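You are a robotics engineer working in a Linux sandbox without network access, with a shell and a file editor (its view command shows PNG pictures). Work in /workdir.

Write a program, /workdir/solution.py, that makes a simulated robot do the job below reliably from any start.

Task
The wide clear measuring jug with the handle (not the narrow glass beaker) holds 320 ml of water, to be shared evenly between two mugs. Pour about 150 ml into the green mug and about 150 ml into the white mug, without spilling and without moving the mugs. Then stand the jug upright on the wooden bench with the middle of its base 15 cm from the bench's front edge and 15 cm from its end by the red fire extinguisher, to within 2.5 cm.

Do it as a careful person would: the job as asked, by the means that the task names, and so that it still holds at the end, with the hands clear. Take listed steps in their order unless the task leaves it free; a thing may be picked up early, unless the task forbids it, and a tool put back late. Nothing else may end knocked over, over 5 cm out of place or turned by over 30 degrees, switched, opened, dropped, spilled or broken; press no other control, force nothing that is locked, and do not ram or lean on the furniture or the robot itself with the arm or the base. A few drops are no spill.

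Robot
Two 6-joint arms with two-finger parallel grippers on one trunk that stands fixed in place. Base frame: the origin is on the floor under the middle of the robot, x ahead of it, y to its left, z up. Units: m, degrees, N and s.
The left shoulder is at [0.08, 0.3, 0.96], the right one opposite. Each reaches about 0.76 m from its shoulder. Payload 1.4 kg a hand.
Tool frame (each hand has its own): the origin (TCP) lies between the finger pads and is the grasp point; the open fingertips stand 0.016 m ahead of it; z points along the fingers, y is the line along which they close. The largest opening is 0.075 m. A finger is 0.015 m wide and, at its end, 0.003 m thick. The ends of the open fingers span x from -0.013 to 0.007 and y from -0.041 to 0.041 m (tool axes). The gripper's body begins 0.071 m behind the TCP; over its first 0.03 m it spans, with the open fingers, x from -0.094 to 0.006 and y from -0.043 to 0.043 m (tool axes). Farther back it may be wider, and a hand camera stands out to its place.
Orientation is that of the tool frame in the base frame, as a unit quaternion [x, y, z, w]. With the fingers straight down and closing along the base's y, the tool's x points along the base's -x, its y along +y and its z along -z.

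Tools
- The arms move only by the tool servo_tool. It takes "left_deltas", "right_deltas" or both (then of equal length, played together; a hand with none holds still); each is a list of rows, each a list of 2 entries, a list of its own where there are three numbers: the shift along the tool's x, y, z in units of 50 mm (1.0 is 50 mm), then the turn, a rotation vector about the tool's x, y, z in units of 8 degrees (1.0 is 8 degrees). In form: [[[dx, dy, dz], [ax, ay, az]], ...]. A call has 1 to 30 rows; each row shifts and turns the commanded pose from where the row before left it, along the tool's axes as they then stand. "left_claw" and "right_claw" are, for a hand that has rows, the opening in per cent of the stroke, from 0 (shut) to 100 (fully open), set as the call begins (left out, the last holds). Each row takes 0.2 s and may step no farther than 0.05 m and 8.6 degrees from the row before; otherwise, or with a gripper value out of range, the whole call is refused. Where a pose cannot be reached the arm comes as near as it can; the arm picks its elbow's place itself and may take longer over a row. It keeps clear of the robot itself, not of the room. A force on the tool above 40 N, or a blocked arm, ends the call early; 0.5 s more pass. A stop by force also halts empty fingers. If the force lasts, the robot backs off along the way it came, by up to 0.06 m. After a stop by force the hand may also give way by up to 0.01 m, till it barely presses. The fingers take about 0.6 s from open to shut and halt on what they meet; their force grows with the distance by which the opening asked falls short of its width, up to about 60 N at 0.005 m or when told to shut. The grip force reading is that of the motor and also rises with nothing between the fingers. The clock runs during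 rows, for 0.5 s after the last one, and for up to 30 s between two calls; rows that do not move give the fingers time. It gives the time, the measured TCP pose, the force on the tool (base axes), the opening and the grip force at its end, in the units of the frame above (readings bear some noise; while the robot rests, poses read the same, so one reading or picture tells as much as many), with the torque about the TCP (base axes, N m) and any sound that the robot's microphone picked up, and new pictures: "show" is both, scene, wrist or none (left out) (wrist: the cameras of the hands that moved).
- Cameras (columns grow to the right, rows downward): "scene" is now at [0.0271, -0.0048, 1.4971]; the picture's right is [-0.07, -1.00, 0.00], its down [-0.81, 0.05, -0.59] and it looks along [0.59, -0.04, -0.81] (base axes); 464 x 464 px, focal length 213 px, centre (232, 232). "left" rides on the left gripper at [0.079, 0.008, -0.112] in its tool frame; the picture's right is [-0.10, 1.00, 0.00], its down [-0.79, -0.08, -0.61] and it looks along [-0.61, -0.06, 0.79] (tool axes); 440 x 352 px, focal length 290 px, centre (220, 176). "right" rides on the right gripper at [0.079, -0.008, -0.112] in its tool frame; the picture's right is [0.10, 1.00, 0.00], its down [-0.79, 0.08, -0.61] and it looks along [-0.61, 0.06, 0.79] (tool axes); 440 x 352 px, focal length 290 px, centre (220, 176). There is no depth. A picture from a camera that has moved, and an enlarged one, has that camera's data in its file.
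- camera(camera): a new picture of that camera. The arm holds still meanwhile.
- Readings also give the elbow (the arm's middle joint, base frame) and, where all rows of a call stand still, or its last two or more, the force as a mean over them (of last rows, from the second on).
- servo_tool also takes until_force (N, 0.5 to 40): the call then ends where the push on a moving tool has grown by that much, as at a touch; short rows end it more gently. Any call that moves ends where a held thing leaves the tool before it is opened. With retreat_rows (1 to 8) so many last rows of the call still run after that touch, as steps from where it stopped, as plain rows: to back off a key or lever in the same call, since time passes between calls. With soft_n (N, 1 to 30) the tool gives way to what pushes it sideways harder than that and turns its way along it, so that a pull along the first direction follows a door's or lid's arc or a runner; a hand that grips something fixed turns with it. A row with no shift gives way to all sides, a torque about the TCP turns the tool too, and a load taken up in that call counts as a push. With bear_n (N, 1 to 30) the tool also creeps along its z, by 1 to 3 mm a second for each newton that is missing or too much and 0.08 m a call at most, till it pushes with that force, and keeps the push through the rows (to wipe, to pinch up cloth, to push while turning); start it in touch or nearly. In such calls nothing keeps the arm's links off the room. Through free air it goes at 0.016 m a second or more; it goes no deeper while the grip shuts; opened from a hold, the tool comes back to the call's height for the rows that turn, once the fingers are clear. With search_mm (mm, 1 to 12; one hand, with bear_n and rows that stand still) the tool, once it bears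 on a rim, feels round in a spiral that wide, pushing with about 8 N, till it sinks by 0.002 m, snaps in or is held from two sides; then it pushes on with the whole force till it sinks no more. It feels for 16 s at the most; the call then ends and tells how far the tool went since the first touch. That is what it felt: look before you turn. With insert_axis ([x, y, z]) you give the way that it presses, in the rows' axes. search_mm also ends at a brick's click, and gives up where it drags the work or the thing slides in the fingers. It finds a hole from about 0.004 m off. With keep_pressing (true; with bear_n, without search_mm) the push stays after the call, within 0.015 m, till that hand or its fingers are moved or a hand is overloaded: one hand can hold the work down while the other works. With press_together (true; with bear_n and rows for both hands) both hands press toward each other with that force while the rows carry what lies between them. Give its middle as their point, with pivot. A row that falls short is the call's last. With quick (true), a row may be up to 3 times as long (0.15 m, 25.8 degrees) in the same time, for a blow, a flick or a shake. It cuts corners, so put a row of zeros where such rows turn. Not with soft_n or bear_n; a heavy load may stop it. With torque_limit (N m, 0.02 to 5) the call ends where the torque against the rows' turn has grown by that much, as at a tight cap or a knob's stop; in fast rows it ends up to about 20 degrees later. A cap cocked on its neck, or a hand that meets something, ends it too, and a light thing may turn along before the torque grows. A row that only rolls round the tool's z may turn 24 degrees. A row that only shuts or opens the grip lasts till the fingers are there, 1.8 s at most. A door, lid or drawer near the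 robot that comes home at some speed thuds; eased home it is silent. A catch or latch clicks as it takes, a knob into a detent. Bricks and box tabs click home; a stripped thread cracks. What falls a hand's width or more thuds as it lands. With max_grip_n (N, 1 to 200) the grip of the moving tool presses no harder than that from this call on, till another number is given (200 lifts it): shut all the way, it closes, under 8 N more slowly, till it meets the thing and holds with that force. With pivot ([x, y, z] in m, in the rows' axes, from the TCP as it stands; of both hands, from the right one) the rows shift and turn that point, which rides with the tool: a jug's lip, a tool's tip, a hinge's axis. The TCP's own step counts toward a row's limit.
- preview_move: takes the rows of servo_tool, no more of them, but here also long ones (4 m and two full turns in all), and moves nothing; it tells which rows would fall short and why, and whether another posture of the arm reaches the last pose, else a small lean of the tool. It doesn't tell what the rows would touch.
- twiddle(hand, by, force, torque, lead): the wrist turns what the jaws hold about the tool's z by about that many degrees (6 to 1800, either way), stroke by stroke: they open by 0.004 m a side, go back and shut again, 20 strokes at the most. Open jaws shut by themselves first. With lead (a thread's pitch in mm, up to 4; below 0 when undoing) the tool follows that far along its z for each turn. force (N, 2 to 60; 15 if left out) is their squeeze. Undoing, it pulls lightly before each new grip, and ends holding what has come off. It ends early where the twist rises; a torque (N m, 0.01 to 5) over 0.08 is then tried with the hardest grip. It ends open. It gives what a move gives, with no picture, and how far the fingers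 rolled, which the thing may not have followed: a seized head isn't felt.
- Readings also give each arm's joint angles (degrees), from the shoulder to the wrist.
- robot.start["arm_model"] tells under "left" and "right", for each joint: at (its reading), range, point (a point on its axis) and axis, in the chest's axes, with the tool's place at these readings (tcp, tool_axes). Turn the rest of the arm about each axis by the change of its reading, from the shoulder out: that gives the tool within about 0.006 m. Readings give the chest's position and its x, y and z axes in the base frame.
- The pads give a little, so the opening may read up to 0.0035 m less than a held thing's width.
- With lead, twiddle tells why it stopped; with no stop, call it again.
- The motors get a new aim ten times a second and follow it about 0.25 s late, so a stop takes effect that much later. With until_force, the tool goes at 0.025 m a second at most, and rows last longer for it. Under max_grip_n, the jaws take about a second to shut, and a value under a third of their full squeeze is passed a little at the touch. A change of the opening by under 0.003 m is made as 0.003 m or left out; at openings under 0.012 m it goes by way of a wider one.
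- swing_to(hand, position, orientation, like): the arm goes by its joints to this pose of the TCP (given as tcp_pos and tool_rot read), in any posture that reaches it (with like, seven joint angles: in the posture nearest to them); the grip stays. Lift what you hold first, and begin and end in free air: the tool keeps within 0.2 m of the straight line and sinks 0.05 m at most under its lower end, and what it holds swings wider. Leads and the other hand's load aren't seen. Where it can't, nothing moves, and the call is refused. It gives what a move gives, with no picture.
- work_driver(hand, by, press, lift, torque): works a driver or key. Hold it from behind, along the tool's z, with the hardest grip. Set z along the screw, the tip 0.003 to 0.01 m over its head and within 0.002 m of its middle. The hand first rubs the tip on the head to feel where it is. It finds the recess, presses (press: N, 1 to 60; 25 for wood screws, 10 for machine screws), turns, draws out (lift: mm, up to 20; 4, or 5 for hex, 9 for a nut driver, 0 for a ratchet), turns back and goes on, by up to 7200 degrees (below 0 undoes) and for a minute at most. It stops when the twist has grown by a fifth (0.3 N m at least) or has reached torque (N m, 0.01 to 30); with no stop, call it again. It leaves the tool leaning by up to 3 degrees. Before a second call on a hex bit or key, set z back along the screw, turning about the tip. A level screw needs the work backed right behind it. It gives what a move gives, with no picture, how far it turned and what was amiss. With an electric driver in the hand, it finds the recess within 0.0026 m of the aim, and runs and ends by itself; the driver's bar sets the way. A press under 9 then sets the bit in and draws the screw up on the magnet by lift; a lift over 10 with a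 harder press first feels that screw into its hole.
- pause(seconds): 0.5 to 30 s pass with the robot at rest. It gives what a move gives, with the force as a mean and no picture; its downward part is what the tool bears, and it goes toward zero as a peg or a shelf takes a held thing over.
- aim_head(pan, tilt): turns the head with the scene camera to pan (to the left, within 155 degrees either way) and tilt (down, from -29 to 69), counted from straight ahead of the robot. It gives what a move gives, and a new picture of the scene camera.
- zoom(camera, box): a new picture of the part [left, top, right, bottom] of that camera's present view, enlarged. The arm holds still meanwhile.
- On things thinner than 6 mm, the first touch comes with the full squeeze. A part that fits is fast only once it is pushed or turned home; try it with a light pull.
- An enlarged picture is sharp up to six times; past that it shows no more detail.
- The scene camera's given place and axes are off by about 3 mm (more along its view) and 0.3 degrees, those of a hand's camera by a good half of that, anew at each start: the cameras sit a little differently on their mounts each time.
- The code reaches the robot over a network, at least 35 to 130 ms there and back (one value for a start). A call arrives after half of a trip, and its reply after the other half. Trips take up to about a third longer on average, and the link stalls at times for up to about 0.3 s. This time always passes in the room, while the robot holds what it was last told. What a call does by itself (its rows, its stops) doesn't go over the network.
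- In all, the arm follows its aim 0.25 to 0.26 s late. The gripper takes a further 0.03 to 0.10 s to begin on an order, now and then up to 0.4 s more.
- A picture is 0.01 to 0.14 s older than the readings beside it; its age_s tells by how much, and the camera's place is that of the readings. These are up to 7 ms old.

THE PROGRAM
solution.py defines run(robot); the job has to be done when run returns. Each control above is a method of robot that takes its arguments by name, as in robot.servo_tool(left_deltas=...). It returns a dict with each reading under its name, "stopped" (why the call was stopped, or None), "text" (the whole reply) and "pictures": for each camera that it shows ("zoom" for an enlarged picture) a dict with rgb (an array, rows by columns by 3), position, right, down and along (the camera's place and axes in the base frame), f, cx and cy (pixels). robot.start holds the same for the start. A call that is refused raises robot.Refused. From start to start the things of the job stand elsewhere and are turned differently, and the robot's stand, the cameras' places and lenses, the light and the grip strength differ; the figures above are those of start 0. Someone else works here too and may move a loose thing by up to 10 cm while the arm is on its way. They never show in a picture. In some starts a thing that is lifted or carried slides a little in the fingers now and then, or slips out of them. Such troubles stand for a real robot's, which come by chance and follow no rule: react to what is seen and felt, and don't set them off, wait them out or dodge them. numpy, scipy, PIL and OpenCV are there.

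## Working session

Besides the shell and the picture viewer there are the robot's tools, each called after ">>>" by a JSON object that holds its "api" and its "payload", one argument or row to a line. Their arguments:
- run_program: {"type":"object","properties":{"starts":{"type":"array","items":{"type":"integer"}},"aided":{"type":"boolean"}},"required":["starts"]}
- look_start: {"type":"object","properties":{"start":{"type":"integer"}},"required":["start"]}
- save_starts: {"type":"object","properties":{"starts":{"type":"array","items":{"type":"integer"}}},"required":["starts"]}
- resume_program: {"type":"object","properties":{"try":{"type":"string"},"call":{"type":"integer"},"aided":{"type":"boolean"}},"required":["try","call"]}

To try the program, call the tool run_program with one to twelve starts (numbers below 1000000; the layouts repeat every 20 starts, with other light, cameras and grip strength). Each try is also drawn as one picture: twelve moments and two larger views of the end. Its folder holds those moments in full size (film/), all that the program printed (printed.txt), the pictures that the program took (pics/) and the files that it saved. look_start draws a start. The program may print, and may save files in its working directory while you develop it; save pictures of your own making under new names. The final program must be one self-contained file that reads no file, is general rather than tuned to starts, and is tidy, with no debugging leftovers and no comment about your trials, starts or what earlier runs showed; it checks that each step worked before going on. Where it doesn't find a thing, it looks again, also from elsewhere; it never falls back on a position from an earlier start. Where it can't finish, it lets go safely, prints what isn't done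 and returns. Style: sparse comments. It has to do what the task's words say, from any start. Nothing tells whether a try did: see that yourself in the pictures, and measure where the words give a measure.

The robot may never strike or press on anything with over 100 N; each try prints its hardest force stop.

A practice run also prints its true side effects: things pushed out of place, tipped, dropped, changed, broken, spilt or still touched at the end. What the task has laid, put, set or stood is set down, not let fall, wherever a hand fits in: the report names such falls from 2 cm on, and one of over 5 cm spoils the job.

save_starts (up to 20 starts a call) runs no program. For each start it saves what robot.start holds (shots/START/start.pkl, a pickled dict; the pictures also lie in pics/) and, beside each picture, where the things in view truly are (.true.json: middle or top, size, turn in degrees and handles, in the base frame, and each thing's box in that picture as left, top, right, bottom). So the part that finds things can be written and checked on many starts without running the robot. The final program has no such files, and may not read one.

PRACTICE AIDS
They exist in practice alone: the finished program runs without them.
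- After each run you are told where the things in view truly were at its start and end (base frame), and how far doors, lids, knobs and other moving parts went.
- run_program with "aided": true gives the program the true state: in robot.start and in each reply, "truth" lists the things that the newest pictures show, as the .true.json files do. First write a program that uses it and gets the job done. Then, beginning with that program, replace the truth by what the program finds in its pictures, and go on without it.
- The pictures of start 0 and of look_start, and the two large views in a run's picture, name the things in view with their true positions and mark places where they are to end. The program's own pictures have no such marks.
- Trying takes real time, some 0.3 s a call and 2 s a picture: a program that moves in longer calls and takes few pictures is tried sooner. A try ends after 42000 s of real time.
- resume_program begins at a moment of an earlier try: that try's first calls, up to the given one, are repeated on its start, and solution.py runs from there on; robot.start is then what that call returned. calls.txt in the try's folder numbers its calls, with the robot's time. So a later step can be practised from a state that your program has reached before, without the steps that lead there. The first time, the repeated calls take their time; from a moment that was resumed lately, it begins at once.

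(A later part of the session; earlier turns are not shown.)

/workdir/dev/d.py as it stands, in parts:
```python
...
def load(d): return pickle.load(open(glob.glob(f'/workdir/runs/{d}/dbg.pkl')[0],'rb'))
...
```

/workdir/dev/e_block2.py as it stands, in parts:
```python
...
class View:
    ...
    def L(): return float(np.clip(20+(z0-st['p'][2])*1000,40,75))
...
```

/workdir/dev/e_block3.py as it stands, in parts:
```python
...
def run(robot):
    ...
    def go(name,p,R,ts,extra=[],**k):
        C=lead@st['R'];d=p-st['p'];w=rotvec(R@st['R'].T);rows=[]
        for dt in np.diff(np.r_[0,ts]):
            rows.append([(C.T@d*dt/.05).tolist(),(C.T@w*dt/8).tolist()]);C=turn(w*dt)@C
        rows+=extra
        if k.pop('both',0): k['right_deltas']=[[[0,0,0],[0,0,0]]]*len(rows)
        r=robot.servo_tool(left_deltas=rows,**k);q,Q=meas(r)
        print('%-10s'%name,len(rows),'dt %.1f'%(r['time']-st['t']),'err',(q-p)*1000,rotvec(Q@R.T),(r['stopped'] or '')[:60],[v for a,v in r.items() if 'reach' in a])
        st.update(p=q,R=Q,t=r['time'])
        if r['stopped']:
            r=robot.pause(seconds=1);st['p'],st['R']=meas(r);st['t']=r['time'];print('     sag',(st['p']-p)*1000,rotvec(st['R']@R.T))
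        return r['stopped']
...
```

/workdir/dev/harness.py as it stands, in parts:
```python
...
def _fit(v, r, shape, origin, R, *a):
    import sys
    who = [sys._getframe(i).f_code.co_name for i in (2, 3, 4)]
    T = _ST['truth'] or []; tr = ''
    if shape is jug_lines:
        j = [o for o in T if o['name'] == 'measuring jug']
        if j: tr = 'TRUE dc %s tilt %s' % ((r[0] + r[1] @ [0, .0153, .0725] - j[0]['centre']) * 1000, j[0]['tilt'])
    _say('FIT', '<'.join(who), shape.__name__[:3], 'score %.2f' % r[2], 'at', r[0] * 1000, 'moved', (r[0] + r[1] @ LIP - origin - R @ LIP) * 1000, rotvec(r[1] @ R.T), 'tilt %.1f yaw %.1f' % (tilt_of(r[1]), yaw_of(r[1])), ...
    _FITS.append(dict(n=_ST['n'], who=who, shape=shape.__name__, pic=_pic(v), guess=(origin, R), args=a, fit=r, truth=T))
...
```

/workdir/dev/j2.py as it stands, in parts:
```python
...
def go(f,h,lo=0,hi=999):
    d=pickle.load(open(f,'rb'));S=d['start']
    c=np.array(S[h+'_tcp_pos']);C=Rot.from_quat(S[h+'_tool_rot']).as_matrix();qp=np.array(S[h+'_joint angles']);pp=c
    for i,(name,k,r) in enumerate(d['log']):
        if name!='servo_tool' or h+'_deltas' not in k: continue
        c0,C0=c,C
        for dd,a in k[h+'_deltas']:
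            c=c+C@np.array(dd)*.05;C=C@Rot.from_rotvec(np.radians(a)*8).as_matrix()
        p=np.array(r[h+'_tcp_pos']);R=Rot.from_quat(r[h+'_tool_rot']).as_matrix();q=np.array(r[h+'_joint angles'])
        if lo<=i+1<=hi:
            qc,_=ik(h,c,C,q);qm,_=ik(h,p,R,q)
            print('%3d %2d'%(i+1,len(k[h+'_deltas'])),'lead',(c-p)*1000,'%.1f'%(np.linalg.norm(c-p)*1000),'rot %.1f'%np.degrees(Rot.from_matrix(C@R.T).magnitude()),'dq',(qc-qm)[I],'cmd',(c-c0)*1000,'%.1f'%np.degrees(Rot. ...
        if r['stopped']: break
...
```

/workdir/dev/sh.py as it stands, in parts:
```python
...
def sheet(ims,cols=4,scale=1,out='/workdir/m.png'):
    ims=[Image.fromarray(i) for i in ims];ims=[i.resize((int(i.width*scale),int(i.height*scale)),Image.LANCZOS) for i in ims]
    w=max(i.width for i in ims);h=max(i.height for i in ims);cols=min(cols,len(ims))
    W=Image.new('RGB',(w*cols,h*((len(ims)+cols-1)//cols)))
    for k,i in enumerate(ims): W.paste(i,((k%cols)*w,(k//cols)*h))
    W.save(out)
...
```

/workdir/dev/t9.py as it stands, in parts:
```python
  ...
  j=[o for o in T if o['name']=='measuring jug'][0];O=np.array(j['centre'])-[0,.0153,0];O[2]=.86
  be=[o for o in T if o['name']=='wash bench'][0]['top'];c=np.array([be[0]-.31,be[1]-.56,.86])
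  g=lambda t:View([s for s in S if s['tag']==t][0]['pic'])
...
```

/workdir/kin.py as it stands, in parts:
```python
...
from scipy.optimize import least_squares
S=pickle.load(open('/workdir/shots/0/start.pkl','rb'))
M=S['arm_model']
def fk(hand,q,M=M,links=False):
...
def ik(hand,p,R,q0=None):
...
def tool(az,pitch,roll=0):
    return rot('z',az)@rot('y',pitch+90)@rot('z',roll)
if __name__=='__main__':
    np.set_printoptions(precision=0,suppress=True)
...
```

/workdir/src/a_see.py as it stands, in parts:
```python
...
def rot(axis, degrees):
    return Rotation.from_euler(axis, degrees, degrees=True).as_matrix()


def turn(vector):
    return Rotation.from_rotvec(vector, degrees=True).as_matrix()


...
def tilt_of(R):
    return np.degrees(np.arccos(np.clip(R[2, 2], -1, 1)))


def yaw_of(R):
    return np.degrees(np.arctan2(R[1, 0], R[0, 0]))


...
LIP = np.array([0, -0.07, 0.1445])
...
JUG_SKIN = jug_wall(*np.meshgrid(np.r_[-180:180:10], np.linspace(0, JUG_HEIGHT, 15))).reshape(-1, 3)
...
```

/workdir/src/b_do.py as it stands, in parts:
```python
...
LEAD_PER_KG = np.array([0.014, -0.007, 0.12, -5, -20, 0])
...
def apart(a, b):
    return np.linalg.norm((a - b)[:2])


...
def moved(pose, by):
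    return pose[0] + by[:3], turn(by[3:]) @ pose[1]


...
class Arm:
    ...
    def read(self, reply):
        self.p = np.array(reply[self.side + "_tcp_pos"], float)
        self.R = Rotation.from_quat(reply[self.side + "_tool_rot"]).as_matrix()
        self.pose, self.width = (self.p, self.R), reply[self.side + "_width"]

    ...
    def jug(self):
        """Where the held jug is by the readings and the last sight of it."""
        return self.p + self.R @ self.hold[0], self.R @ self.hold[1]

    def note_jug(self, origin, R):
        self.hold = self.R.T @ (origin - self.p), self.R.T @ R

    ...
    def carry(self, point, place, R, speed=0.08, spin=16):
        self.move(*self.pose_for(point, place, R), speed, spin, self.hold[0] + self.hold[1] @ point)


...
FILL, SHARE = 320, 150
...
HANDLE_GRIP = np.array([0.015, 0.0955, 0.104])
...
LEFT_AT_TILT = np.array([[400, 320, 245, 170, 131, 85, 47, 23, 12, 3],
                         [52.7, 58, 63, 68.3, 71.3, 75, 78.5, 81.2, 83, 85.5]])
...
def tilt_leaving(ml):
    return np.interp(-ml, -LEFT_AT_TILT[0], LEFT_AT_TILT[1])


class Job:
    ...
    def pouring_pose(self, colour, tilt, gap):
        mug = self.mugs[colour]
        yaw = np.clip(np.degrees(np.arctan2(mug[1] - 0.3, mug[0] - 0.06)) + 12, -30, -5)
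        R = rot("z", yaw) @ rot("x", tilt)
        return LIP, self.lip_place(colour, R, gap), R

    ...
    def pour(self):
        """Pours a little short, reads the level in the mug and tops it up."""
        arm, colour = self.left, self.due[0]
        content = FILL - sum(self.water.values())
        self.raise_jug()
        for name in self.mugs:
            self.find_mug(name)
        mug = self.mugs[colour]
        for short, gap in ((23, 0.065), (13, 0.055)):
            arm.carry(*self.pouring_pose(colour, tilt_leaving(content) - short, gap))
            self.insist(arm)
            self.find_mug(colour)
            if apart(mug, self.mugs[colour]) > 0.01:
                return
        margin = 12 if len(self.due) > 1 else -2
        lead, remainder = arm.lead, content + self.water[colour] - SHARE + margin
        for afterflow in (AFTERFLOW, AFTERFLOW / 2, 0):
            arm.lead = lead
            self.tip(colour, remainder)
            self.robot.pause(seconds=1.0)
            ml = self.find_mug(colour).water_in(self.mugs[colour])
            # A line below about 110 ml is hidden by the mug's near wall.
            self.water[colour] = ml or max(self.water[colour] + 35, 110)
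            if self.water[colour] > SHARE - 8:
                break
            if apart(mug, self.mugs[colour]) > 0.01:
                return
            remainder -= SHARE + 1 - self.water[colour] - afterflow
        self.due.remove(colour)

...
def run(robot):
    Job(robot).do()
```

```bash
cd /workdir && cat > dev/fake.py <<'E'
import sys,json,glob,pickle;sys.path.insert(0,'/workdir')
import kin,numpy as np
src=open('/workdir/src/a_see.py').read()+open('/workdir/src/b_do.py').read()
G={};exec(src,G);globals().update({k:v for k,v in G.items() if not k.startswith('__')})
np.set_printoptions(precision=1,suppress=True,linewidth=200)
class Refused(Exception): pass
class Fake:
    Refused=Refused
    def __init__(s,n,block=(),V=False):
        s.start=pickle.load(open(f'/workdir/shots/{n}/start.pkl','rb'));s.V=V
        T=json.load(open(glob.glob(f'/workdir/shots/{n}/pics/*scene*.true.json')[0]));T=T if isinstance(T,list) else T['things']
        g=lambda n:[o for o in T if o['name'].startswith(n)]
        d=lambda o,k:np.r_[np.array(o['centre'][:2])-k*np.array([np.cos(np.radians(o['yaw'])),np.sin(np.radians(o['yaw']))]),.86]
        s.mugs=dict(zip(('green','white'),[d(m,.019) for m in g('mug')]));s.jug=d(g('measuring')[0],.0153),np.eye(3)
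        s.goal=np.array(g('wash bench')[0]['top'])-[.16,.41,0]
        s.c={h:(np.array(s.start[h+'_tcp_pos']),Rotation.from_quat(s.start[h+'_tool_rot']).as_matrix()) for h in('left','right')}
        s.m=dict(s.c);s.q={h:np.array(s.start[h+'_joint angles']) for h in s.c};s.w={h:.075 for h in s.c};s.hold={};s.n=0;s.block=block
        s.left=320;s.ml=dict(green=0,white=0);s.clear=9;s.worst=0;s.qmin=99;s.j5=0;s.j7=0
    def reply(s,stopped=None):
        r=dict(stopped=stopped)
        for h in s.c: r[h+'_tcp_pos']=s.m[h][0];r[h+'_tool_rot']=Rotation.from_matrix(s.m[h][1]).as_quat();r[h+'_width']=s.w[h]
        return r
    def pause(s,seconds): return s.reply()
    def settle(s,h,k=1):
        c=s.c[h]
        if h not in s.hold: s.m[h]=c;return
        if len(s.hold)==2: return
        sag=(0.2+s.left/1000)*LEAD_PER_KG*k
        for f in np.linspace(1,0,41):
            m=moved(c,-sag*f);o,R=m[0]+m[1]@s.hold[h][0],m[1]@s.hold[h][1]
            if o[2]>=.8599 or tilt_of(R)>20: break
        s.m[h]=m;s.jug=o,R
        P=o+JUG_SKIN@R.T
        for mu in s.mugs.values():
            s.clear=min(s.clear,np.hypot(np.maximum(np.linalg.norm((P-mu)[:,:2],axis=1)-.039,0),np.maximum(P[:,2]-.955,0)).min())
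        eq=np.interp(tilt_of(R),LEFT_AT_TILT[1],LEFT_AT_TILT[0])
        if eq<s.left:
            col=min(s.mugs,key=lambda c:apart(s.mugs[c],o+R@LIP));s.ml[col]+=s.left-eq;s.left=eq
            if s.V: print('      flow',col,round(tilt_of(R),1),(o+R@LIP-s.mugs[col]-[0,0,.095])*1000)
    def servo_tool(s,**k):
        h='left' if 'left_deltas' in k else 'right';rows=k[h+'_deltas'];s.n+=1
        assert 1<=len(rows)<=30,len(rows)
        cl=k.get(h+'_claw')
        if cl==0: s.w[h]=.0099 if h=='left' else .007;p,R=s.m[h];s.hold[h]=R.T@(s.jug[0]-p),R.T@s.jug[1]
        elif cl: s.w[h]=cl*.00075;s.hold.pop(h,0)
        for i,(d,a) in enumerate(rows):
            assert np.linalg.norm(d)<=1 and np.linalg.norm(a)*8<=8.6,(s.n,d,a)
            p,R=s.c[h];s.c[h]=p+R@np.array(d)*.05,R@turn(np.array(a)*8);s.settle(h)
            if i%4==0 or i==len(rows)-1:
                s.q[h],e=kin.ik(h,*s.c[h],s.q[h]);s.worst=max(s.worst,e);s.qmin=min(s.qmin,s.q[h][3]);s.j5=max(s.j5,abs(s.q[h][4]));s.j7=max(s.j7,abs(s.q[h][6]))
                if e>1: print('   IK',s.n,h,i,e,s.q[h])
        st=None
        if h in s.hold and s.left>250 and s.block:
            s.c[h]=s.m[h];s.settle(h,.7);st='stopped in row 9: the arm was blocked'
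        if s.V: print(s.n,h,len(rows),s.m[h][0]*1000,'jug',s.jug[0]*1000,round(tilt_of(s.jug[1]),1),round(yaw_of(s.jug[1])),'clear %.0f'%(s.clear*1000),st or '')
        return s.reply(st)
class V:
    def __init__(s,ml): s.ml=ml
    def water_in(s,m): return s.ml
def fm(j,c): j.mugs[c]=j.robot.mugs[c].copy();return V(j.robot.ml[c])
def fj(j): j.stand=j.robot.jug[0].copy(),rot('z',yaw_of(j.robot.jug[1]));return 0
def fg(j): j.goal=j.robot.goal
def sg(j,arm,*a): arm.note_jug(*j.robot.jug);return True
Job.find_mug,Job.find_jug,Job.find_goal,Job.sight=fm,fj,fg,sg
Job.turn_head=lambda j:None;Job.hand_error=lambda j,*a:a[-1]
if __name__=='__main__':
  for n in eval(sys.argv[1]):
    f=Fake(n,block='b' in sys.argv,V='v' in sys.argv);import io,contextlib
    run(f);print(n,'calls',f.n,'clear %.0f'%(f.clear*1000),'ik %.1f'%f.worst,'q4min %.0f j5 %.0f j7 %.0f'%(f.qmin,f.j5,f.j7))
E
python3 dev/fake.py [10] v | cut -c1-140
```

```text
1 left 16 [ 360.  360. 1040.] jug [652.  230.7 860. ] 0.0 0 clear 9000 
2 right 17 [ 280. -580. 1050.] jug [652.  230.7 860. ] 0.0 0 clear 9000 
3 left 14 [537.  326.2 994. ] jug [652.  230.7 860. ] 0.0 0 clear 9000 
4 left 5 [577.  326.2 964. ] jug [652.  230.7 860. ] 0.0 0 clear 9000 
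5 left 4 [611.  326.2 964. ] jug [652.  230.7 860. ] 0.0 0 clear 9000 
6 left 10 [667.  326.2 964. ] jug [652.  230.7 860. ] 0.0 0 clear 9000 
7 left 7 [667.  326.2 964. ] jug [652.  230.7 860. ] 0.0 0 clear 63 
8 left 15 [ 667.   326.2 1019. ] jug [652.  230.7 915. ] 0.0 0 clear 63 
9 left 9 [ 667.   326.2 1089. ] jug [652.  230.7 985. ] 0.0 0 clear 63 
10 left 20 [ 650.9  258.  1112.6] jug [632.9 242.3 972.7] 35.0 -10 clear 59 
11 left 7 [ 648.6  245.1 1109.5] jug [634.9 253.6 968.4] 45.0 -10 clear 51 
      flow green 58.2 [ 3.  17.2 17.2]
      flow green 59.3 [ 3.2 17.  17.3]
      flow green 60.3 [ 4.1 16.7 18.7]
      flow green 61.2 [ 5.  16.3 20.1]
      flow green 62.1 [ 5.8 16.  21.4]
      flow green 63.0 [ 6.6 15.7 22.7]
      flow green 63.8 [ 7.4 15.4 23.9]
      flow green 64.6 [ 8.2 15.1 25. ]
      flow green 65.3 [ 8.9 14.8 26. ]
      flow green 65.9 [ 9.5 14.6 26.9]
      flow green 66.4 [10.1 14.4 27.7]
      flow green 66.8 [10.5 14.2 28.4]
      flow green 67.1 [10.9 14.1 29. ]
      flow green 67.2 [11.1 14.  29.4]
      flow green 67.3 [11.3 13.9 29.6]
12 left 30 [ 647.   224.3 1130.9] jug [644.3 256.3 992.6] 55.3 -10 clear 12 
13 left 30 [ 647.2  225.2 1130.1] jug [644.2 256.1 991.5] 54.8 -10 clear 12 
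14 left 30 [ 647.1  224.6 1130.6] jug [644.2 256.2 992.2] 55.1 -10 clear 12 
15 left 5 [ 647.1  224.6 1164.4] jug [ 644.2  256.2 1026. ] 55.1 -10 clear 12 
   IK 16 left 12 1.3774155688095027 [ 20.7  56.8   0.   13.8  18.   99.8 -45.4]
   IK 16 left 15 7.7020304427079616 [ 21.1  57.6   0.   13.8  16.1  98.9 -44.9]
16 left 16 [ 723.7  104.6 1172. ] jug [ 710.8  113.4 1030.9] 44.3 -19 clear 12 
   IK 17 left 0 7.224920665064222 [ 21.3  57.7   0.   13.8  16.1  99.1 -45.6]
17 left 6 [ 718.1   88.2 1159.2] jug [ 713.1  120.2 1021. ] 54.3 -19 clear 12 
      flow white 67.4 [ 5.7 16.7 18.1]
      flow white 68.6 [ 5.6 16.1 15.9]
      flow white 69.8 [ 6.5 15.4 15.3]
      flow white 71.0 [ 7.5 15.1 17.1]
      flow white 72.2 [ 8.5 14.8 18.9]
      flow white 73.3 [ 9.5 14.5 20.5]
      flow white 74.4 [10.5 14.2 22.2]
      flow white 75.4 [11.5 13.9 23.7]
      flow white 76.5 [12.3 13.7 25.1]
      flow white 77.4 [13.1 13.4 26.4]
      flow white 78.2 [13.9 13.2 27.5]
      flow white 78.9 [14.5 13.  28.6]
      flow white 79.6 [15.  12.9 29.3]
      flow white 80.0 [15.4 12.7 30. ]
      flow white 80.3 [15.7 12.6 30.5]
      flow white 80.4 [15.9 12.6 30.8]
      flow white 80.4 [16.  12.6 30.9]
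18 left 30 [ 709.9   56.4 1154.8] jug [ 722.1  117.3 1027.1] 68.4 -19 clear 12 
19 left 24 [ 560.7   95.2 1104. ] jug [ 500.   20. 1000.] 0.0 -30 clear 12 
20 left 12 [ 440.7   75.2 1064. ] jug [380.  -0. 960.] 0.0 -30 clear 12 
21 left 2 [ 440.7   75.2 1064. ] jug [380.   0. 960.] 0.0 -30 clear 12 
22 right 14 [ 300. -280. 1140.] jug [380.   0. 960.] 0.0 -30 clear 12 
23 right 11 [ 309.8 -106.4 1145. ] jug [380.   0. 960.] 0.0 -30 clear 12 
24 right 3 [ 340.1  -88.9 1145. ] jug [380.   0. 960.] 0.0 -30 clear 12 
25 right 6 [ 392.9  -58.4 1145. ] jug [380.   0. 960.] 0.0 -30 clear 12 
26 right 12 [ 413.7  -46.4 1085. ] jug [380.   0. 960.] 0.0 -30 clear 12 
27 right 7 [ 413.7  -46.4 1085. ] jug [380.   0. 960.] 0.0 -30 clear 12 
28 right 8 [ 413.7  -46.4 1085. ] jug [380.   0. 960.] 0.0 -30 clear 12 
29 left 8 [ 440.7   75.2 1064. ] jug [380.   0. 960.] 0.0 -30 clear 12 
30 left 7 [ 440.7   75.2 1064. ] jug [380.   0. 960.] 0.0 -30 clear 12 
31 left 12 [ 376.8  112.1 1077. ] jug [380.   0. 960.] 0.0 -30 clear 12 
32 left 10 [ 360.  360. 1040.] jug [380.   0. 960.] 0.0 -30 clear 12 
33 right 4 [ 413.3  -46.2 1106.4] jug [378.3   0.5 981.9] 0.6 -30 clear 12 
34 right 15 [ 402.8 -307.2 1110. ] jug [ 400. -250.  985.] 0.0 -63 clear 12 
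35 right 19 [ 652.8 -307.2 1045. ] jug [ 650. -250.  920.] 0.0 -63 clear 12 
36 right 5 [ 682.8 -307.2 1010. ] jug [ 680. -250.  885.] 0.0 -63 clear 12 
37 right 4 [ 682.8 -307.2  998. ] jug [ 680. -250.  873.] 0.0 -63 clear 12 
38 right 4 [ 682.8 -307.2  986. ] jug [ 680. -250.  861.] 0.0 -63 clear 12 
39 right 8 [ 682.7 -307.2  985.3] jug [ 679.7 -249.9  860.3] 0.1 -63 clear 12 
40 right 7 [ 682.8 -307.2  986. ] jug [ 679.7 -249.9  860.3] 0.1 -63 clear 12 
41 right 11 [ 659.1 -307.1 1056.9] jug [ 679.7 -249.9  860.3] 0.1 -63 clear 12 
42 right 16 [ 280. -580. 1050.] jug [ 679.7 -249.9  860.3] 0.1 -63 clear 12 
Done: the green mug holds about 135 ml.
Done: the white mug holds about 154 ml.
Done: the jug stands 0 mm from its place.
10 calls 42 clear 12 ik 7.7 q4min 14 j5 61 j7 82
```

```bash
cd /workdir && nproc; (python3 dev/fake.py "range(20)" | grep -v "^Done") ; python3 dev/fake.py "[5,8,10]" b | grep -v "^Done: the j"
```

```text
2
   IK 16 left 16 2.3165578161773794 [ 31.4  53.7   0.   13.8  21.2  99.2 -46.6]
   IK 16 left 18 3.6972780847535045 [ 31.7  53.8   0.   13.8  20.9  99.  -46.5]
   IK 17 left 0 3.3113561233007642 [ 31.9  53.9   0.   13.8  20.8  99.3 -47.1]
0 calls 42 clear 12 ik 3.7 q4min 14 j5 59 j7 84
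1 calls 42 clear 12 ik 0.0 q4min 24 j5 60 j7 84
2 calls 42 clear 12 ik 0.0 q4min 61 j5 59 j7 82
3 calls 42 clear 12 ik 0.0 q4min 33 j5 60 j7 84
   IK 16 left 16 1.5314708211452912 [ 25.9  53.7   0.   13.8  21.4  99.  -45.5]
   IK 16 left 17 2.028831582107361 [ 26.   53.8   0.   13.8  21.2  99.  -45.4]
   IK 17 left 0 1.6402774688438524 [ 26.1  53.8   0.   13.8  21.1  99.3 -46.1]
4 calls 42 clear 12 ik 2.0 q4min 14 j5 59 j7 83
5 calls 42 clear 12 ik 0.0 q4min 40 j5 60 j7 83
6 calls 42 clear 12 ik 0.0 q4min 28 j5 59 j7 83
7 calls 42 clear 12 ik 0.0 q4min 49 j5 60 j7 83
8 calls 42 clear 12 ik 0.0 q4min 48 j5 59 j7 82
   IK 16 left 12 1.2671360864743333 [ 30.6  54.3   0.   13.8  20.5  99.9 -47.6]
   IK 16 left 16 9.775064601832886 [ 31.7  55.    0.   13.8  18.4  98.7 -46.9]
   IK 17 left 0 9.353270996450776 [ 31.8  55.1   0.   13.8  18.3  99.  -47.5]
   IK 17 left 4 3.581398081366986 [ 34.3  56.5   0.   13.8  17.  102.7 -56.1]
   IK 17 left 5 3.1130946426801995 [ 34.5  56.6   0.   13.8  16.9 103.  -56.7]
   IK 18 left 0 2.2492361422127667 [ 34.7  56.8   0.   13.8  16.9 103.3 -57.2]
9 calls 42 clear 12 ik 9.8 q4min 14 j5 60 j7 84
   IK 16 left 12 1.3774155688095027 [ 20.7  56.8   0.   13.8  18.   99.8 -45.4]
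   IK 16 left 15 7.7020304427079616 [ 21.1  57.6   0.   13.8  16.1  98.9 -44.9]
   IK 17 left 0 7.224920665064222 [ 21.3  57.7   0.   13.8  16.1  99.1 -45.6]
10 calls 42 clear 12 ik 7.7 q4min 14 j5 61 j7 82
11 calls 42 clear 12 ik 0.0 q4min 47 j5 60 j7 83
12 calls 42 clear 12 ik 0.0 q4min 52 j5 62 j7 84
   IK 16 left 15 3.2173376001665503 [ 27.6  59.2   0.   13.8  15.6  99.5 -45.9]
   IK 17 left 0 2.7408820928080164 [ 27.7  59.3   0.   13.8  15.5  99.8 -46.6]
13 calls 42 clear 12 ik 3.2 q4min 14 j5 60 j7 83
14 calls 42 clear 12 ik 0.0 q4min 43 j5 61 j7 82
15 calls 42 clear 12 ik 0.0 q4min 51 j5 59 j7 82
16 calls 42 clear 12 ik 0.0 q4min 66 j5 60 j7 82
17 calls 42 clear 12 ik 0.0 q4min 57 j5 60 j7 82
18 calls 42 clear 12 ik 0.0 q4min 40 j5 60 j7 83
19 calls 42 clear 12 ik 0.0 q4min 54 j5 59 j7 82
Trouble: stopped in row 9: the arm was blocked
Trouble: stopped in row 9: the arm was blocked
Trouble: stopped in row 9: the arm was blocked
Trouble: stopped in row 9: the arm was blocked
Trouble: stopped in row 9: the arm was blocked
Trouble: stopped in row 9: the arm was blocked
Not done: the green mug holds about 0 ml.
Not done: the white mug holds about 0 ml.
Not done: the jug was not seen standing at its place.
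5 calls 50 clear 76 ik 0.0 q4min 93 j5 60 j7 4
Trouble: stopped in row 9: the arm was blocked
Trouble: stopped in row 9: the arm was blocked
Trouble: stopped in row 9: the arm was blocked
Trouble: stopped in row 9: the arm was blocked
Trouble: stopped in row 9: the arm was blocked
Trouble: stopped in row 9: the arm was blocked
Not done: the green mug holds about 0 ml.
Not done: the white mug holds about 0 ml.
Not done: the jug was not seen standing at its place.
8 calls 50 clear 59 ik 0.0 q4min 94 j5 59 j7 7
Trouble: stopped in row 9: the arm was blocked
Trouble: stopped in row 9: the arm was blocked
Trouble: stopped in row 9: the arm was blocked
Trouble: stopped in row 9: the arm was blocked
Trouble: stopped in row 9: the arm was blocked
Trouble: stopped in row 9: the arm was blocked
Not done: the green mug holds about 0 ml.
Not done: the white mug holds about 0 ml.
Not done: the jug was not seen standing at its place.
10 calls 50 clear 63 ik 0.0 q4min 93 j5 61 j7 5
```

```bash
cd /workdir && python3 - <<'E'
s=open('dev/fake.py').read()
s=s.replace("if h in s.hold and s.left>250 and s.block:","if h in s.hold and s.left>250 and s.block and s.c[h][0][2]-s.m[h][0][2]>.047:")
s=s.replace("                if e>1: print","                L=kin.fk(h,s.q[h],links=True);s.mg[s.n]=min(s.mg.get(s.n,(99,))[0],(.5163-np.linalg.norm(L[4]-L[1]))*1000-e),h[0],len(rows)\n                if e>1 and s.V: print")
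s=s.replace("s.left=320;","s.mg={};s.left=320;")
s=s.replace("f.qmin,f.j5,f.j7))","f.qmin,f.j5,f.j7),' '.join('%d%s%d:%.0f'%(k,v[1],v[2],v[0]) for k,v in f.mg.items() if v[0]<30))")
s=s.replace("sag=(0.2+s.left/1000)*LEAD_PER_KG*k","sag=(0.2+s.left/1000)*LEAD_PER_KG*k*(1.15 if s.m[h][0][0]>.6 and s.left<250 else 1)")
open('dev/fake.py','w').write(s)
s=open('src/b_do.py').read()
a="""        for short, gap in ((23, 0.065), (13, 0.055)):
            arm.carry(*self.pouring_pose(colour, tilt_leaving(content) - short, gap))
"""
b="""        # The fuller the jug, the more room it is given to sag and to slop.
        for short, gap in ((21, 0.062), (13, 0.055)):
            room = content / FILL
            arm.carry(*self.pouring_pose(colour, tilt_leaving(content) - 3 - (short - 3) * room, 0.01 + (gap - 0.01) * room))
"""
assert a in s;open('src/b_do.py','w').write(s.replace(a,b))
E
python3 dev/fake.py "[0,1,3,4,6,9,10,13]" | grep -v "^Done" & python3 dev/fake.py "[5,8,10]" b | grep -v "^Done: the j"; wait
```

```text
Done: the green mug holds about 138 ml.
Done: the white mug holds about 157 ml.
5 calls 42 clear 3 ik 0.0 q4min 55 j5 60 j7 83 
Done: the green mug holds about 135 ml.
Done: the white mug holds about 155 ml.
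8 calls 42 clear 3 ik 0.0 q4min 59 j5 59 j7 82 
Done: the green mug holds about 136 ml.
Done: the white mug holds about 154 ml.
10 calls 42 clear 3 ik 0.0 q4min 31 j5 61 j7 82 16l17:6 17l4:6 18l30:10 19l24:11 35r19:28 36r4:22 37r4:23 38r4:28 39r8:29 40r7:29 41r11:15 42r16:18
0 calls 42 clear 12 ik 0.0 q4min 37 j5 59 j7 84 16l19:11 17l4:11 18l30:15 19l24:17
1 calls 42 clear 12 ik 0.0 q4min 44 j5 60 j7 84 16l16:18 17l4:19 18l30:23 19l24:25
3 calls 42 clear 12 ik 0.0 q4min 50 j5 60 j7 84 16l15:26 17l4:26
4 calls 42 clear 12 ik 0.0 q4min 39 j5 59 j7 83 16l18:13 17l4:13 18l30:17 19l24:20
6 calls 42 clear 12 ik 0.0 q4min 34 j5 59 j7 83 16l23:17 17l4:16 18l30:8 19l24:8
9 calls 42 clear 12 ik 0.0 q4min 25 j5 60 j7 84 16l18:3 17l4:3 18l30:7 19l24:10
10 calls 42 clear 12 ik 0.0 q4min 31 j5 61 j7 82 16l17:6 17l4:6 18l30:10 19l24:11 35r19:28 36r4:22 37r4:23 38r4:28 39r8:29 40r7:29 41r11:15 42r16:18
13 calls 42 clear 12 ik 0.0 q4min 34 j5 60 j7 84 16l17:11 17l4:12 18l30:8 19l24:8
```

```bash
cd /workdir && python3 - <<'E'
import sys,pickle,glob;sys.path.insert(0,'/workdir')
from kin import *
np.set_printoptions(precision=1,suppress=True,linewidth=220,floatmode='fixed')
for s in (20,21,23,24,26,30):
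    d=pickle.load(open(f'runs/012_start{s}/dbg.pkl','rb'));S=d['start'];h='left'
    c=np.array(S[h+'_tcp_pos']);C=Rot.from_quat(S[h+'_tool_rot']).as_matrix();o=[]
    for i,(name,k,r) in enumerate(d['log']):
        if name!='servo_tool' or h+'_deltas' not in k: continue
        for dd,a in k[h+'_deltas']:
            c=c+C@np.array(dd)*.05;C=C@Rot.from_rotvec(np.radians(a)*8).as_matrix()
        if r['left_width']<.02 and c[1]<.12 and c[0]>.55:
            q,e=ik(h,c,C,r['left_joint angles']);L=fk(h,q,links=True);o.append('%d/%d:%.0f(%.0f)'%(i+1,len(k[h+'_deltas']),(.5163-np.linalg.norm(L[4]-L[1]))*1000-e,(c[2]-r['left_tcp_pos'][2])*1000))
    print(s,*o)
E
grep -h "left 30" runs/012_start*/dbg.txt | cut -c1-130
cat > dev/yaw.py <<'E'
import sys;sys.path.insert(0,'/workdir/dev')
from fake import *
for mug in ([.559,-.144],[.569,-.15],[.654,-.053],[.623,-.108],[.616,-.118]):
  for pitch in (10,6):
    out=[]
    for yaw in (0,-8,-16,-24,-32):
        R=rot('z',yaw)@rot('x',82);p=np.r_[mug,.98]+rot('z',yaw)@[0,.018,0]+R@(HANDLE_GRIP-LIP);c=moved((p,R@tool(0,pitch)),np.array([0,0,.045,-1,-7,0]))
        q,e=kin.ik('left',*c,[30,40,0,50,0,100,-70]);L=kin.fk('left',q,links=True);out.append(round((.5163-np.linalg.norm(L[4]-L[1]))*1000-e))
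    print(mug,pitch,'rule %.0f'%(np.degrees(np.arctan2(mug[1]-.3,mug[0]-.06))+12),out)
E
python3 dev/yaw.py
```

```text
20 49/22:28(40) 52/10:51(53) 55/10:62(49) 57/30:77(15) 59/8:68(38) 62/10:41(35)
21 41/30:121(44) 48/19:49(38) 51/10:69(44) 54/10:83(41) 56/30:96(20) 58/8:86(35) 61/9:59(33)
23 47/19:44(40) 50/10:78(54) 53/10:91(50) 55/30:102(24) 57/8:97(38) 60/9:71(38)
24 47/21:53(39) 50/10:71(41) 53/10:84(46) 55/30:89(20) 57/8:83(12)
26 47/24:38(38) 50/10:55(46) 53/10:61(33) 55/30:49(20) 57/8:58(28) 60/9:50(37)
30 48/20:16(40) 51/10:34(52) 54/10:44(41) 56/30:46(24) 58/8:50(34) 61/9:28(37)
 42   75.2 left 30 err [ 3.8 -0.6  8.1] [-0.3 -1.8  0.1] w 0.0097 tilt 68.7 base z 127 lip [12.9 14.8 21.5]
 57  107.8 left 30 err [-4.1  4.3 33.5] [-2.4 -3.8  0.1] w 0.0097 tilt 80.7 base z 193 lip [15.2 12.4 50.8]
 41   76.3 left 30 err [ 2.1 -1.2  7.9] [-0.4 -1.7  0.1] w 0.0097 tilt 68.5 base z 127 lip [11.  13.9 22. ]
 56  109.0 left 30 err [-3.9  3.  20.5] [-1.9 -2.6 -0. ] w 0.0097 tilt 83.9 base z 187 lip [11.5 12.2 35.8]
 42   76.0 left 30 err [ 2.5 -0.1 10.1] [ 0.1 -2.1  0.1] w 0.0099 tilt 68.8 base z 130 lip [11.1 16.6 23.8]
 57  108.6 left 30 err [-0.4 -0.1  8.5] [-0.5 -1.9  0. ] w 0.0097 tilt 85.2 base z 177 lip [11.2 14.  22.4]
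 40   76.0 left 30 err [ 3.7 -0.8  0.1] [ 0.1 -0.6 -0.2] w 0.0095 tilt 68.7 base z 119 lip [ 9.8 15.4 13.1]
 55  109.1 left 30 err [-4.2  4.1 26.3] [-1.6 -3.2  0.2] w 0.0092 tilt 82.1 base z 187 lip [12.6 14.5 40.7]
 40   76.3 left 30 err [ 2.2 -0.5  9.6] [ 0.  -2.3 -0. ] w 0.0094 tilt 68.9 base z 130 lip [11.3 15.9 23.4]
 55  110.2 left 30 err [-6.   3.3 26.6] [-1.5 -3.5  0. ] w 0.0076 tilt 85.1 base z 196 lip [11.2 14.1 41.8]
 40   73.3 left 30 err [ 3.4 -0.3  9.3] [-0.2 -2.   0.1] w 0.0099 tilt 68.7 base z 129 lip [12.1 15.5 22.7]
 55  107.4 left 30 err [-0.  -0.2 13.4] [-1.3 -2.4  0.3] w 0.0097 tilt 84.7 base z 181 lip [13.8 11.3 27.6]
 41   75.1 left 30 err [ 3.7 -0.9  5.3] [-0.4 -1.4  0.1] w 0.0097 tilt 68.5 base z 124 lip [12.1 14.  19. ]
 56  106.8 left 30 err [-3.3  2.3 30.6] [-2.  -3.4  0.2] w 0.0097 tilt 80.1 base z 191 lip [14.4 11.9 49.3]
 41   75.7 left 30 err [3.8 1.1 7. ] [-0.3 -1.9  0.5] w 0.0099 tilt 68.5 base z 126 lip [11.5 16.8 20.4]
 56  107.8 left 30 err [-0.3  0.9 17.7] [-1.1 -2.8  0.3] w 0.0096 tilt 81.0 base z 175 lip [12.2 13.8 31.3]
 42   75.4 left 30 err [ 3.3 -0.7  5.4] [-0.1 -1.3 -0.1] w 0.0099 tilt 68.6 base z 124 lip [ 9.6 15.4 18.6]
 57  108.1 left 30 err [ 1.2  0.9 14.3] [-1.3 -2.3 -0.1] w 0.0096 tilt 82.5 base z 176 lip [14.4 12.4 28. ]
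[0.559, -0.144] 10 rule -30 [5, 17, 26, 33, 37]
[0.559, -0.144] 6 rule -30 [16, 27, 36, 41, 43]
[0.569, -0.15] 10 rule -29 [-4, 7, 16, 23, 26]
[0.569, -0.15] 6 rule -29 [6, 17, 26, 31, 33]
[0.654, -0.053] 10 rule -19 [-1, 8, 14, 16, 16]
[0.654, -0.053] 6 rule -19 [9, 17, 21, 22, 20]
[0.623, -0.108] 10 rule -24 [-8, -1, 6, 11, 12]
[0.623, -0.108] 6 rule -24 [-1, 9, 15, 18, 18]
[0.616, -0.118] 10 rule -25 [-10, -2, 5, 10, 12]
[0.616, -0.118] 6 rule -25 [-2, 7, 14, 18, 18]
```

```bash
cd /workdir && ls runs/012_start22/film && python3 - <<'E'
import sys;sys.path[:0]=['/workdir/dev','/workdir/src']
from d import *
ims=[]
for s in ('22','24','23'):
    D=load('012_start'+s)
    f=[f for f in D['fits'] if 'take_by_rim' in f['who']]
    if f: im=f[0]['pic']['rgb'][100:300,270:440];ims.append(cv2.resize((255*(im/255)**.45).astype(np.uint8),None,fx=2.6,fy=2.6,interpolation=cv2.INTER_CUBIC))
im=cv2.imread('runs/013_start29/pics/044_left.png')[100:300,135:305,::-1];ims.append(cv2.resize((255*(im/255)**.45).astype(np.uint8),None,fx=2.6,fy=2.6,interpolation=cv2.INTER_CUBIC))
sheet(ims,3,1)
E
```

```text
00_0s.png
01_14s.png
02_26s.png
03_43s.png
04_57s.png
05_76s.png
06_89s.png
07_109s.png
08_123s.png
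09_148s.png
10_170s.png
11_198s.png
```

View /workdir/m.png

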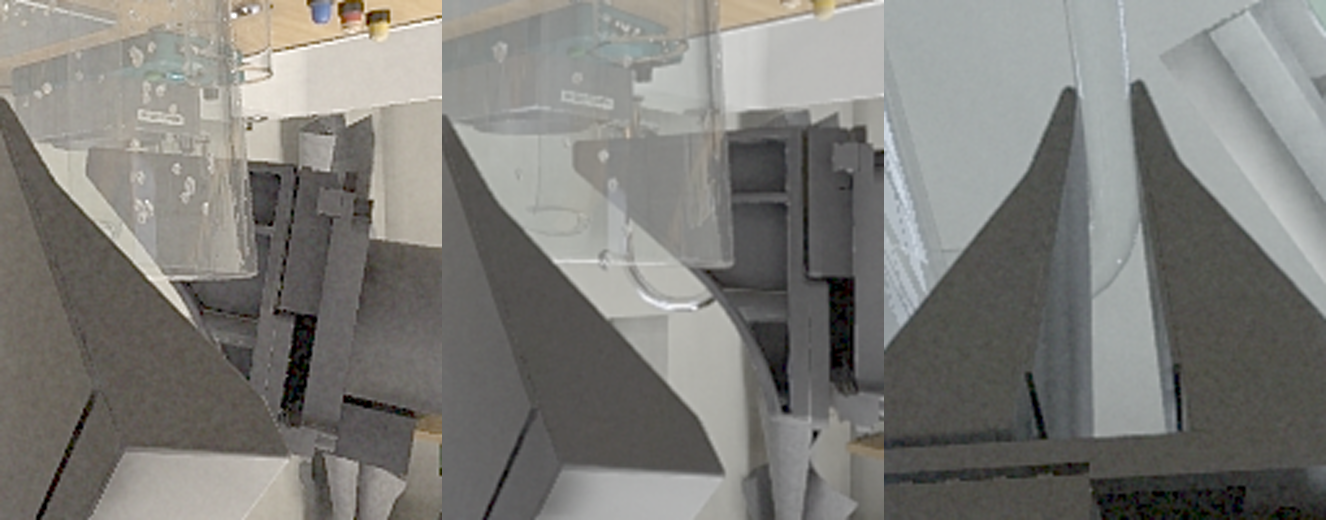

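View /workdir/runs/012_start24/film.png

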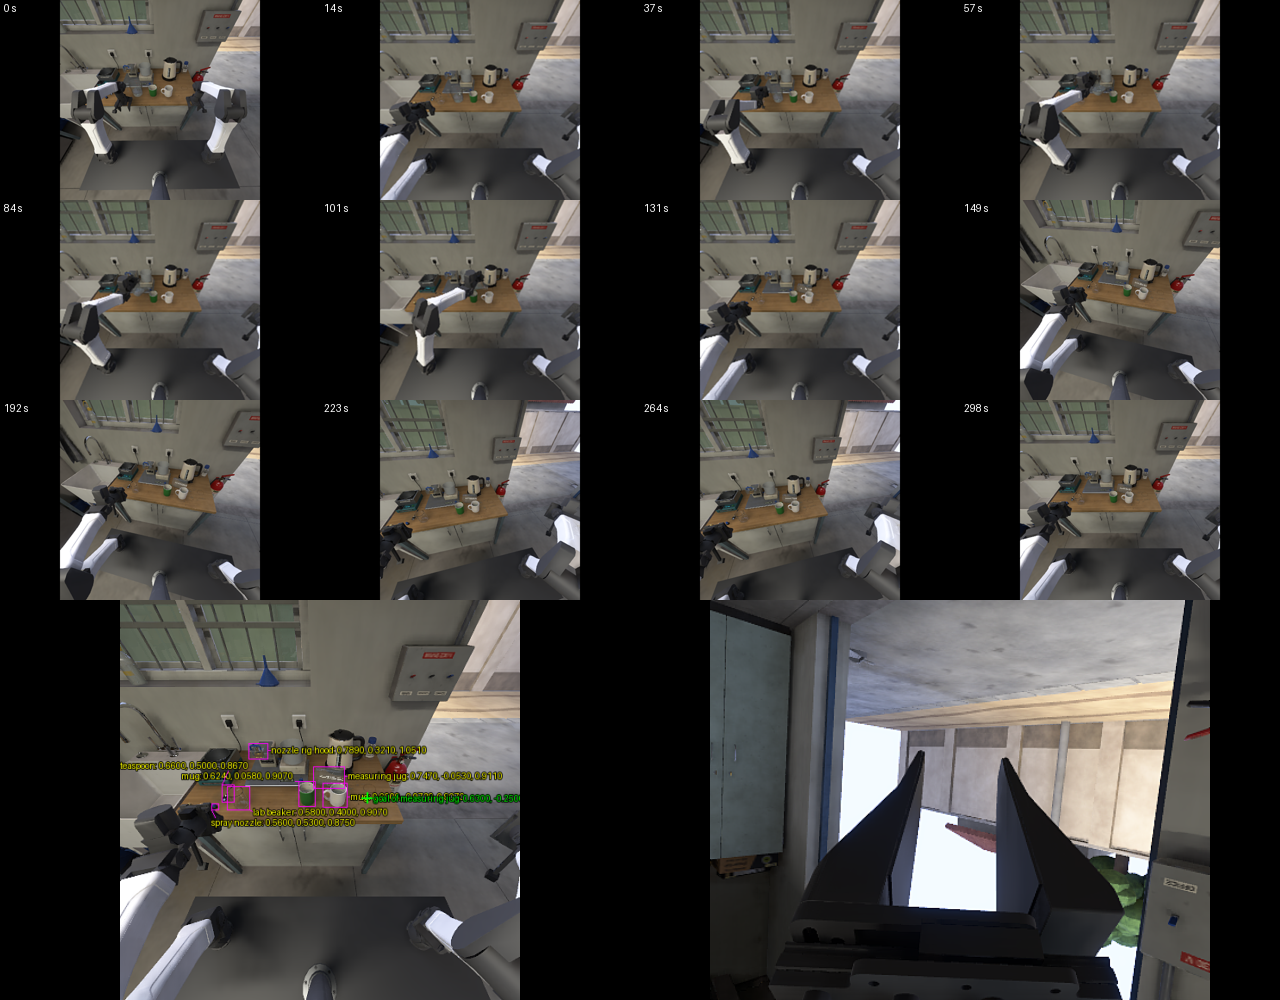

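```bash
cd /workdir && for s in 20 21 22 23 24 25 26 27 28 29 30 31; do echo "== $s $(grep HANDERR runs/012_start$s/dbg.txt | sed -n 2p | cut -c20- | tr -d 'array()')"; grep -m1 -B5 "FIT sight" runs/012_start$s/dbg.txt | grep -E "left (9|10|8|7) |sight" | cut -c11-150 | sed 's/FIT sight<<lambda><search jug//'; done
```

```text
== 20 [2.5, 1.5, 0.7], [-0.8,  0.2,  0.7]
 left 8 err [-1.5 -0.7 -2.7] [ 0.   0.6 -0.1] w 0.0304 
 left 7 err [1.3 1.3 2. ] [ 0.1 -0.6  0.4] w 0.0099 
  score 1.45 at [594.8 187.8 870.3] moved [ 2.4 -1.6 -4.9] [ 0.7  0.9 -3.8] tilt 4.9 yaw -2.6 TRUE dc [-1.3  2.
== 21 [ 12.6,   4.1, -11.9], [ 6.6,  3. , -0.9]
 left 9 err [-0.3 -1.2 -0.1] [-0.1  0.2  0.3] w 0.0300 
 left 7 err [ 0.3  0.5 -0.2] [-0.3  0.1 -0.1] w 0.0100 
  score 1.51 at [570.6 189.  869. ] moved [-0.9 -2.4 -5.4] [ 0.7  0.6 -3.8] tilt 5.1 yaw -3.0 TRUE dc [0.7 3.2 
== 22 [  9.6,  -3.4, -19.1], [-0.8,  2.3, -0. ]
 left 9 err [-1.7 -0.1 -2. ] [-0.1  0.9  0.3] w 0.0296 
 left 7 err [ 0.8 -1.8  3.7] [-0.8 -1.  -0.5] w 0.0099 
  score 1.55 at [605.  267.8 862.7] moved [ 2.4 -4.6 -5.8] [ 1.7  1.  -4.6] tilt 5.2 yaw -3.4 TRUE dc [ 0.4 -0.
== 23 [ 1. , -4.1,  8.5], [ 0.1, -1.3,  1.9]
 left 9 err [-1.3 -0.3  0.6] [-0.1  0.3 -0. ] w 0.0302 
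 left 7 err [ 0.4  1.  -0.3] [0.1 0.1 0.2] w 0.0101 
  score 1.35 at [563.7 166.4 867.5] moved [-2.1 -0.5 -4.5] [ 0.4  0.3 -4. ] tilt 4.7 yaw -3.2 TRUE dc [ 0.5 -1.
== 24 [ 6.9, -2.7, -9.8], [-1.9,  1.5,  0.8]
 left 9 err [-1.6  0.  -0.9] [0.2 0.4 0. ] w 0.0299 
 left 7 err [ 1.9 -2.8  2.4] [-0.5 -0.6 -0.3] w 0.0101 
  score 1.22 at [609.  227.7 864.9] moved [-1.1 -2.5 -5.6] [ 1.8  0.7 -5.7] tilt 5.1 yaw -4.4 TRUE dc [3.2 0.9 
== 25 [ 13.3,   7.1, -10.4], [ 1.3,  5.3, -1.3]
 left 9 err [ 0.3 -0.2 -0.8] [ 0.  -0.1 -0.2] w 0.0302 
 left 7 err [ 0.5  0.4 -0.9] [-0.3  0.1  0.2] w 0.0101 
  score 1.49 at [565.1 222.9 873. ] moved [-2.9 -2.3 -4.3] [ 0.5  0.6 -3.7] tilt 5.3 yaw -2.8 TRUE dc [-1.5  4.
== 26 [-2.4,  3.5,  2.7], [-0.9, -0.6, -2.2]
 left 8 err [-0.8  1.3  1.1] [ 0.1 -0.4  0.5] w 0.0301 
 left 7 err [ 0.3 -0.3  0.1] [-0.2 -0.  -0.1] w 0.0099 
  score 1.34 at [565.2 226.7 868.8] moved [-2.8 -1.6 -5.3] [ 0.3  0.5 -5.2] tilt 5.4 yaw -4.3 TRUE dc [-5.8  0.
== 27 [  6. , -12.7,   6.3], [ 1.5, -0.8, -0.5]
 left 9 err [-1.3 -1.2 -0.9] [ 0.2  0.3 -0. ] w 0.0303 
 left 7 err [ 0.3  1.3 -0.1] [-0.1  0.2  0.2] w 0.0099 
  score 1.37 at [569.5 175.1 867.4] moved [-3.5  0.6 -4.4] [ 0.3  0.2 -4.2] tilt 4.7 yaw -3.6 TRUE dc [  4.4 -1
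== 28 [ 22.3,  -5.5, -23.3], [-1.5,  3.6,  1.1]
 left 8 err [-2.1  0.6 -0.4] [0.1 0.1 0.1] w 0.0302 
 left 7 err [ 0.4 -2.1 -0.1] [-0.7 -0.3 -0.6] w 0.0101 
  score 1.38 at [576.7 271.  867.6] moved [-2.9  0.4 -6.3] [ 1.1  0.3 -5.4] tilt 4.6 yaw -4.2 TRUE dc [6.6 0.4 
== 29 [ 16.5,   6.4, -15.5], [ 5.4,  3.4, -1.9]
 left 9 err [-1.  -0.2 -1.8] [-0.2  0.6 -0. ] w 0.0296 
 left 7 err [0.7 1.  1. ] [-0.5 -0.2  0.2] w 0.0099 
  score 1.48 at [580.6 173.5 865.7] moved [-2.1 -3.9 -5.1] [ 1.4  0.5 -4.4] tilt 5.0 yaw -3.7 TRUE dc [5.2 3.9 
== 30 [-13.3,   5.5,  15.8], [ 0.8, -4.1, -1.1]
 left 9 err [-2.5  0.7 -1. ] [0.2 0.5 0.6] w 0.0299 
 left 7 err [ 1.1 -1.1  2.3] [-0.5 -0.6 -0.5] w 0.0099 
  score 1.43 at [641.1 231.5 868.3] moved [ 0.5 -4.9 -6.4] [ 1.3  0.4 -6.8] tilt 4.1 yaw -5.6 TRUE dc [-2.3  2.
== 31 [4.3, 1.2, 9.8], [-2.7, -1.2,  0.3]
 left 8 err [-0.9  0.4  0.5] [ 0.  -0.2  0.2] w 0.0297 
 left 7 err [-0.1 -0.8 -1.2] [-0.1  0.3 -0.1] w 0.0099 
  score 1.42 at [579.4 228.9 868.8] moved [-5.4  0.4 -5.7] [ 0.7  0.4 -3.5] tilt 4.9 yaw -2.5 TRUE dc [-0.7  4.
```

```bash
cd /workdir && python3 - <<'E'
import sys;sys.path[:0]=['/workdir/dev','/workdir/src']
from d import *
ims=[]
for s in ('20','21','22','23','26','27','30','31'):
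    D=load('012_start'+s)
    f=[f for f in D['fits'] if 'take_by_rim' in f['who']]
    if f: im=f[0]['pic']['rgb'][110:250,280:420];ims.append(cv2.resize((255*(im/255)**.6).astype(np.uint8)[::-1,::-1],None,fx=3.2,fy=3.2,interpolation=cv2.INTER_CUBIC))
sheet(ims,4,1)
E
```

```text
(no output)
```

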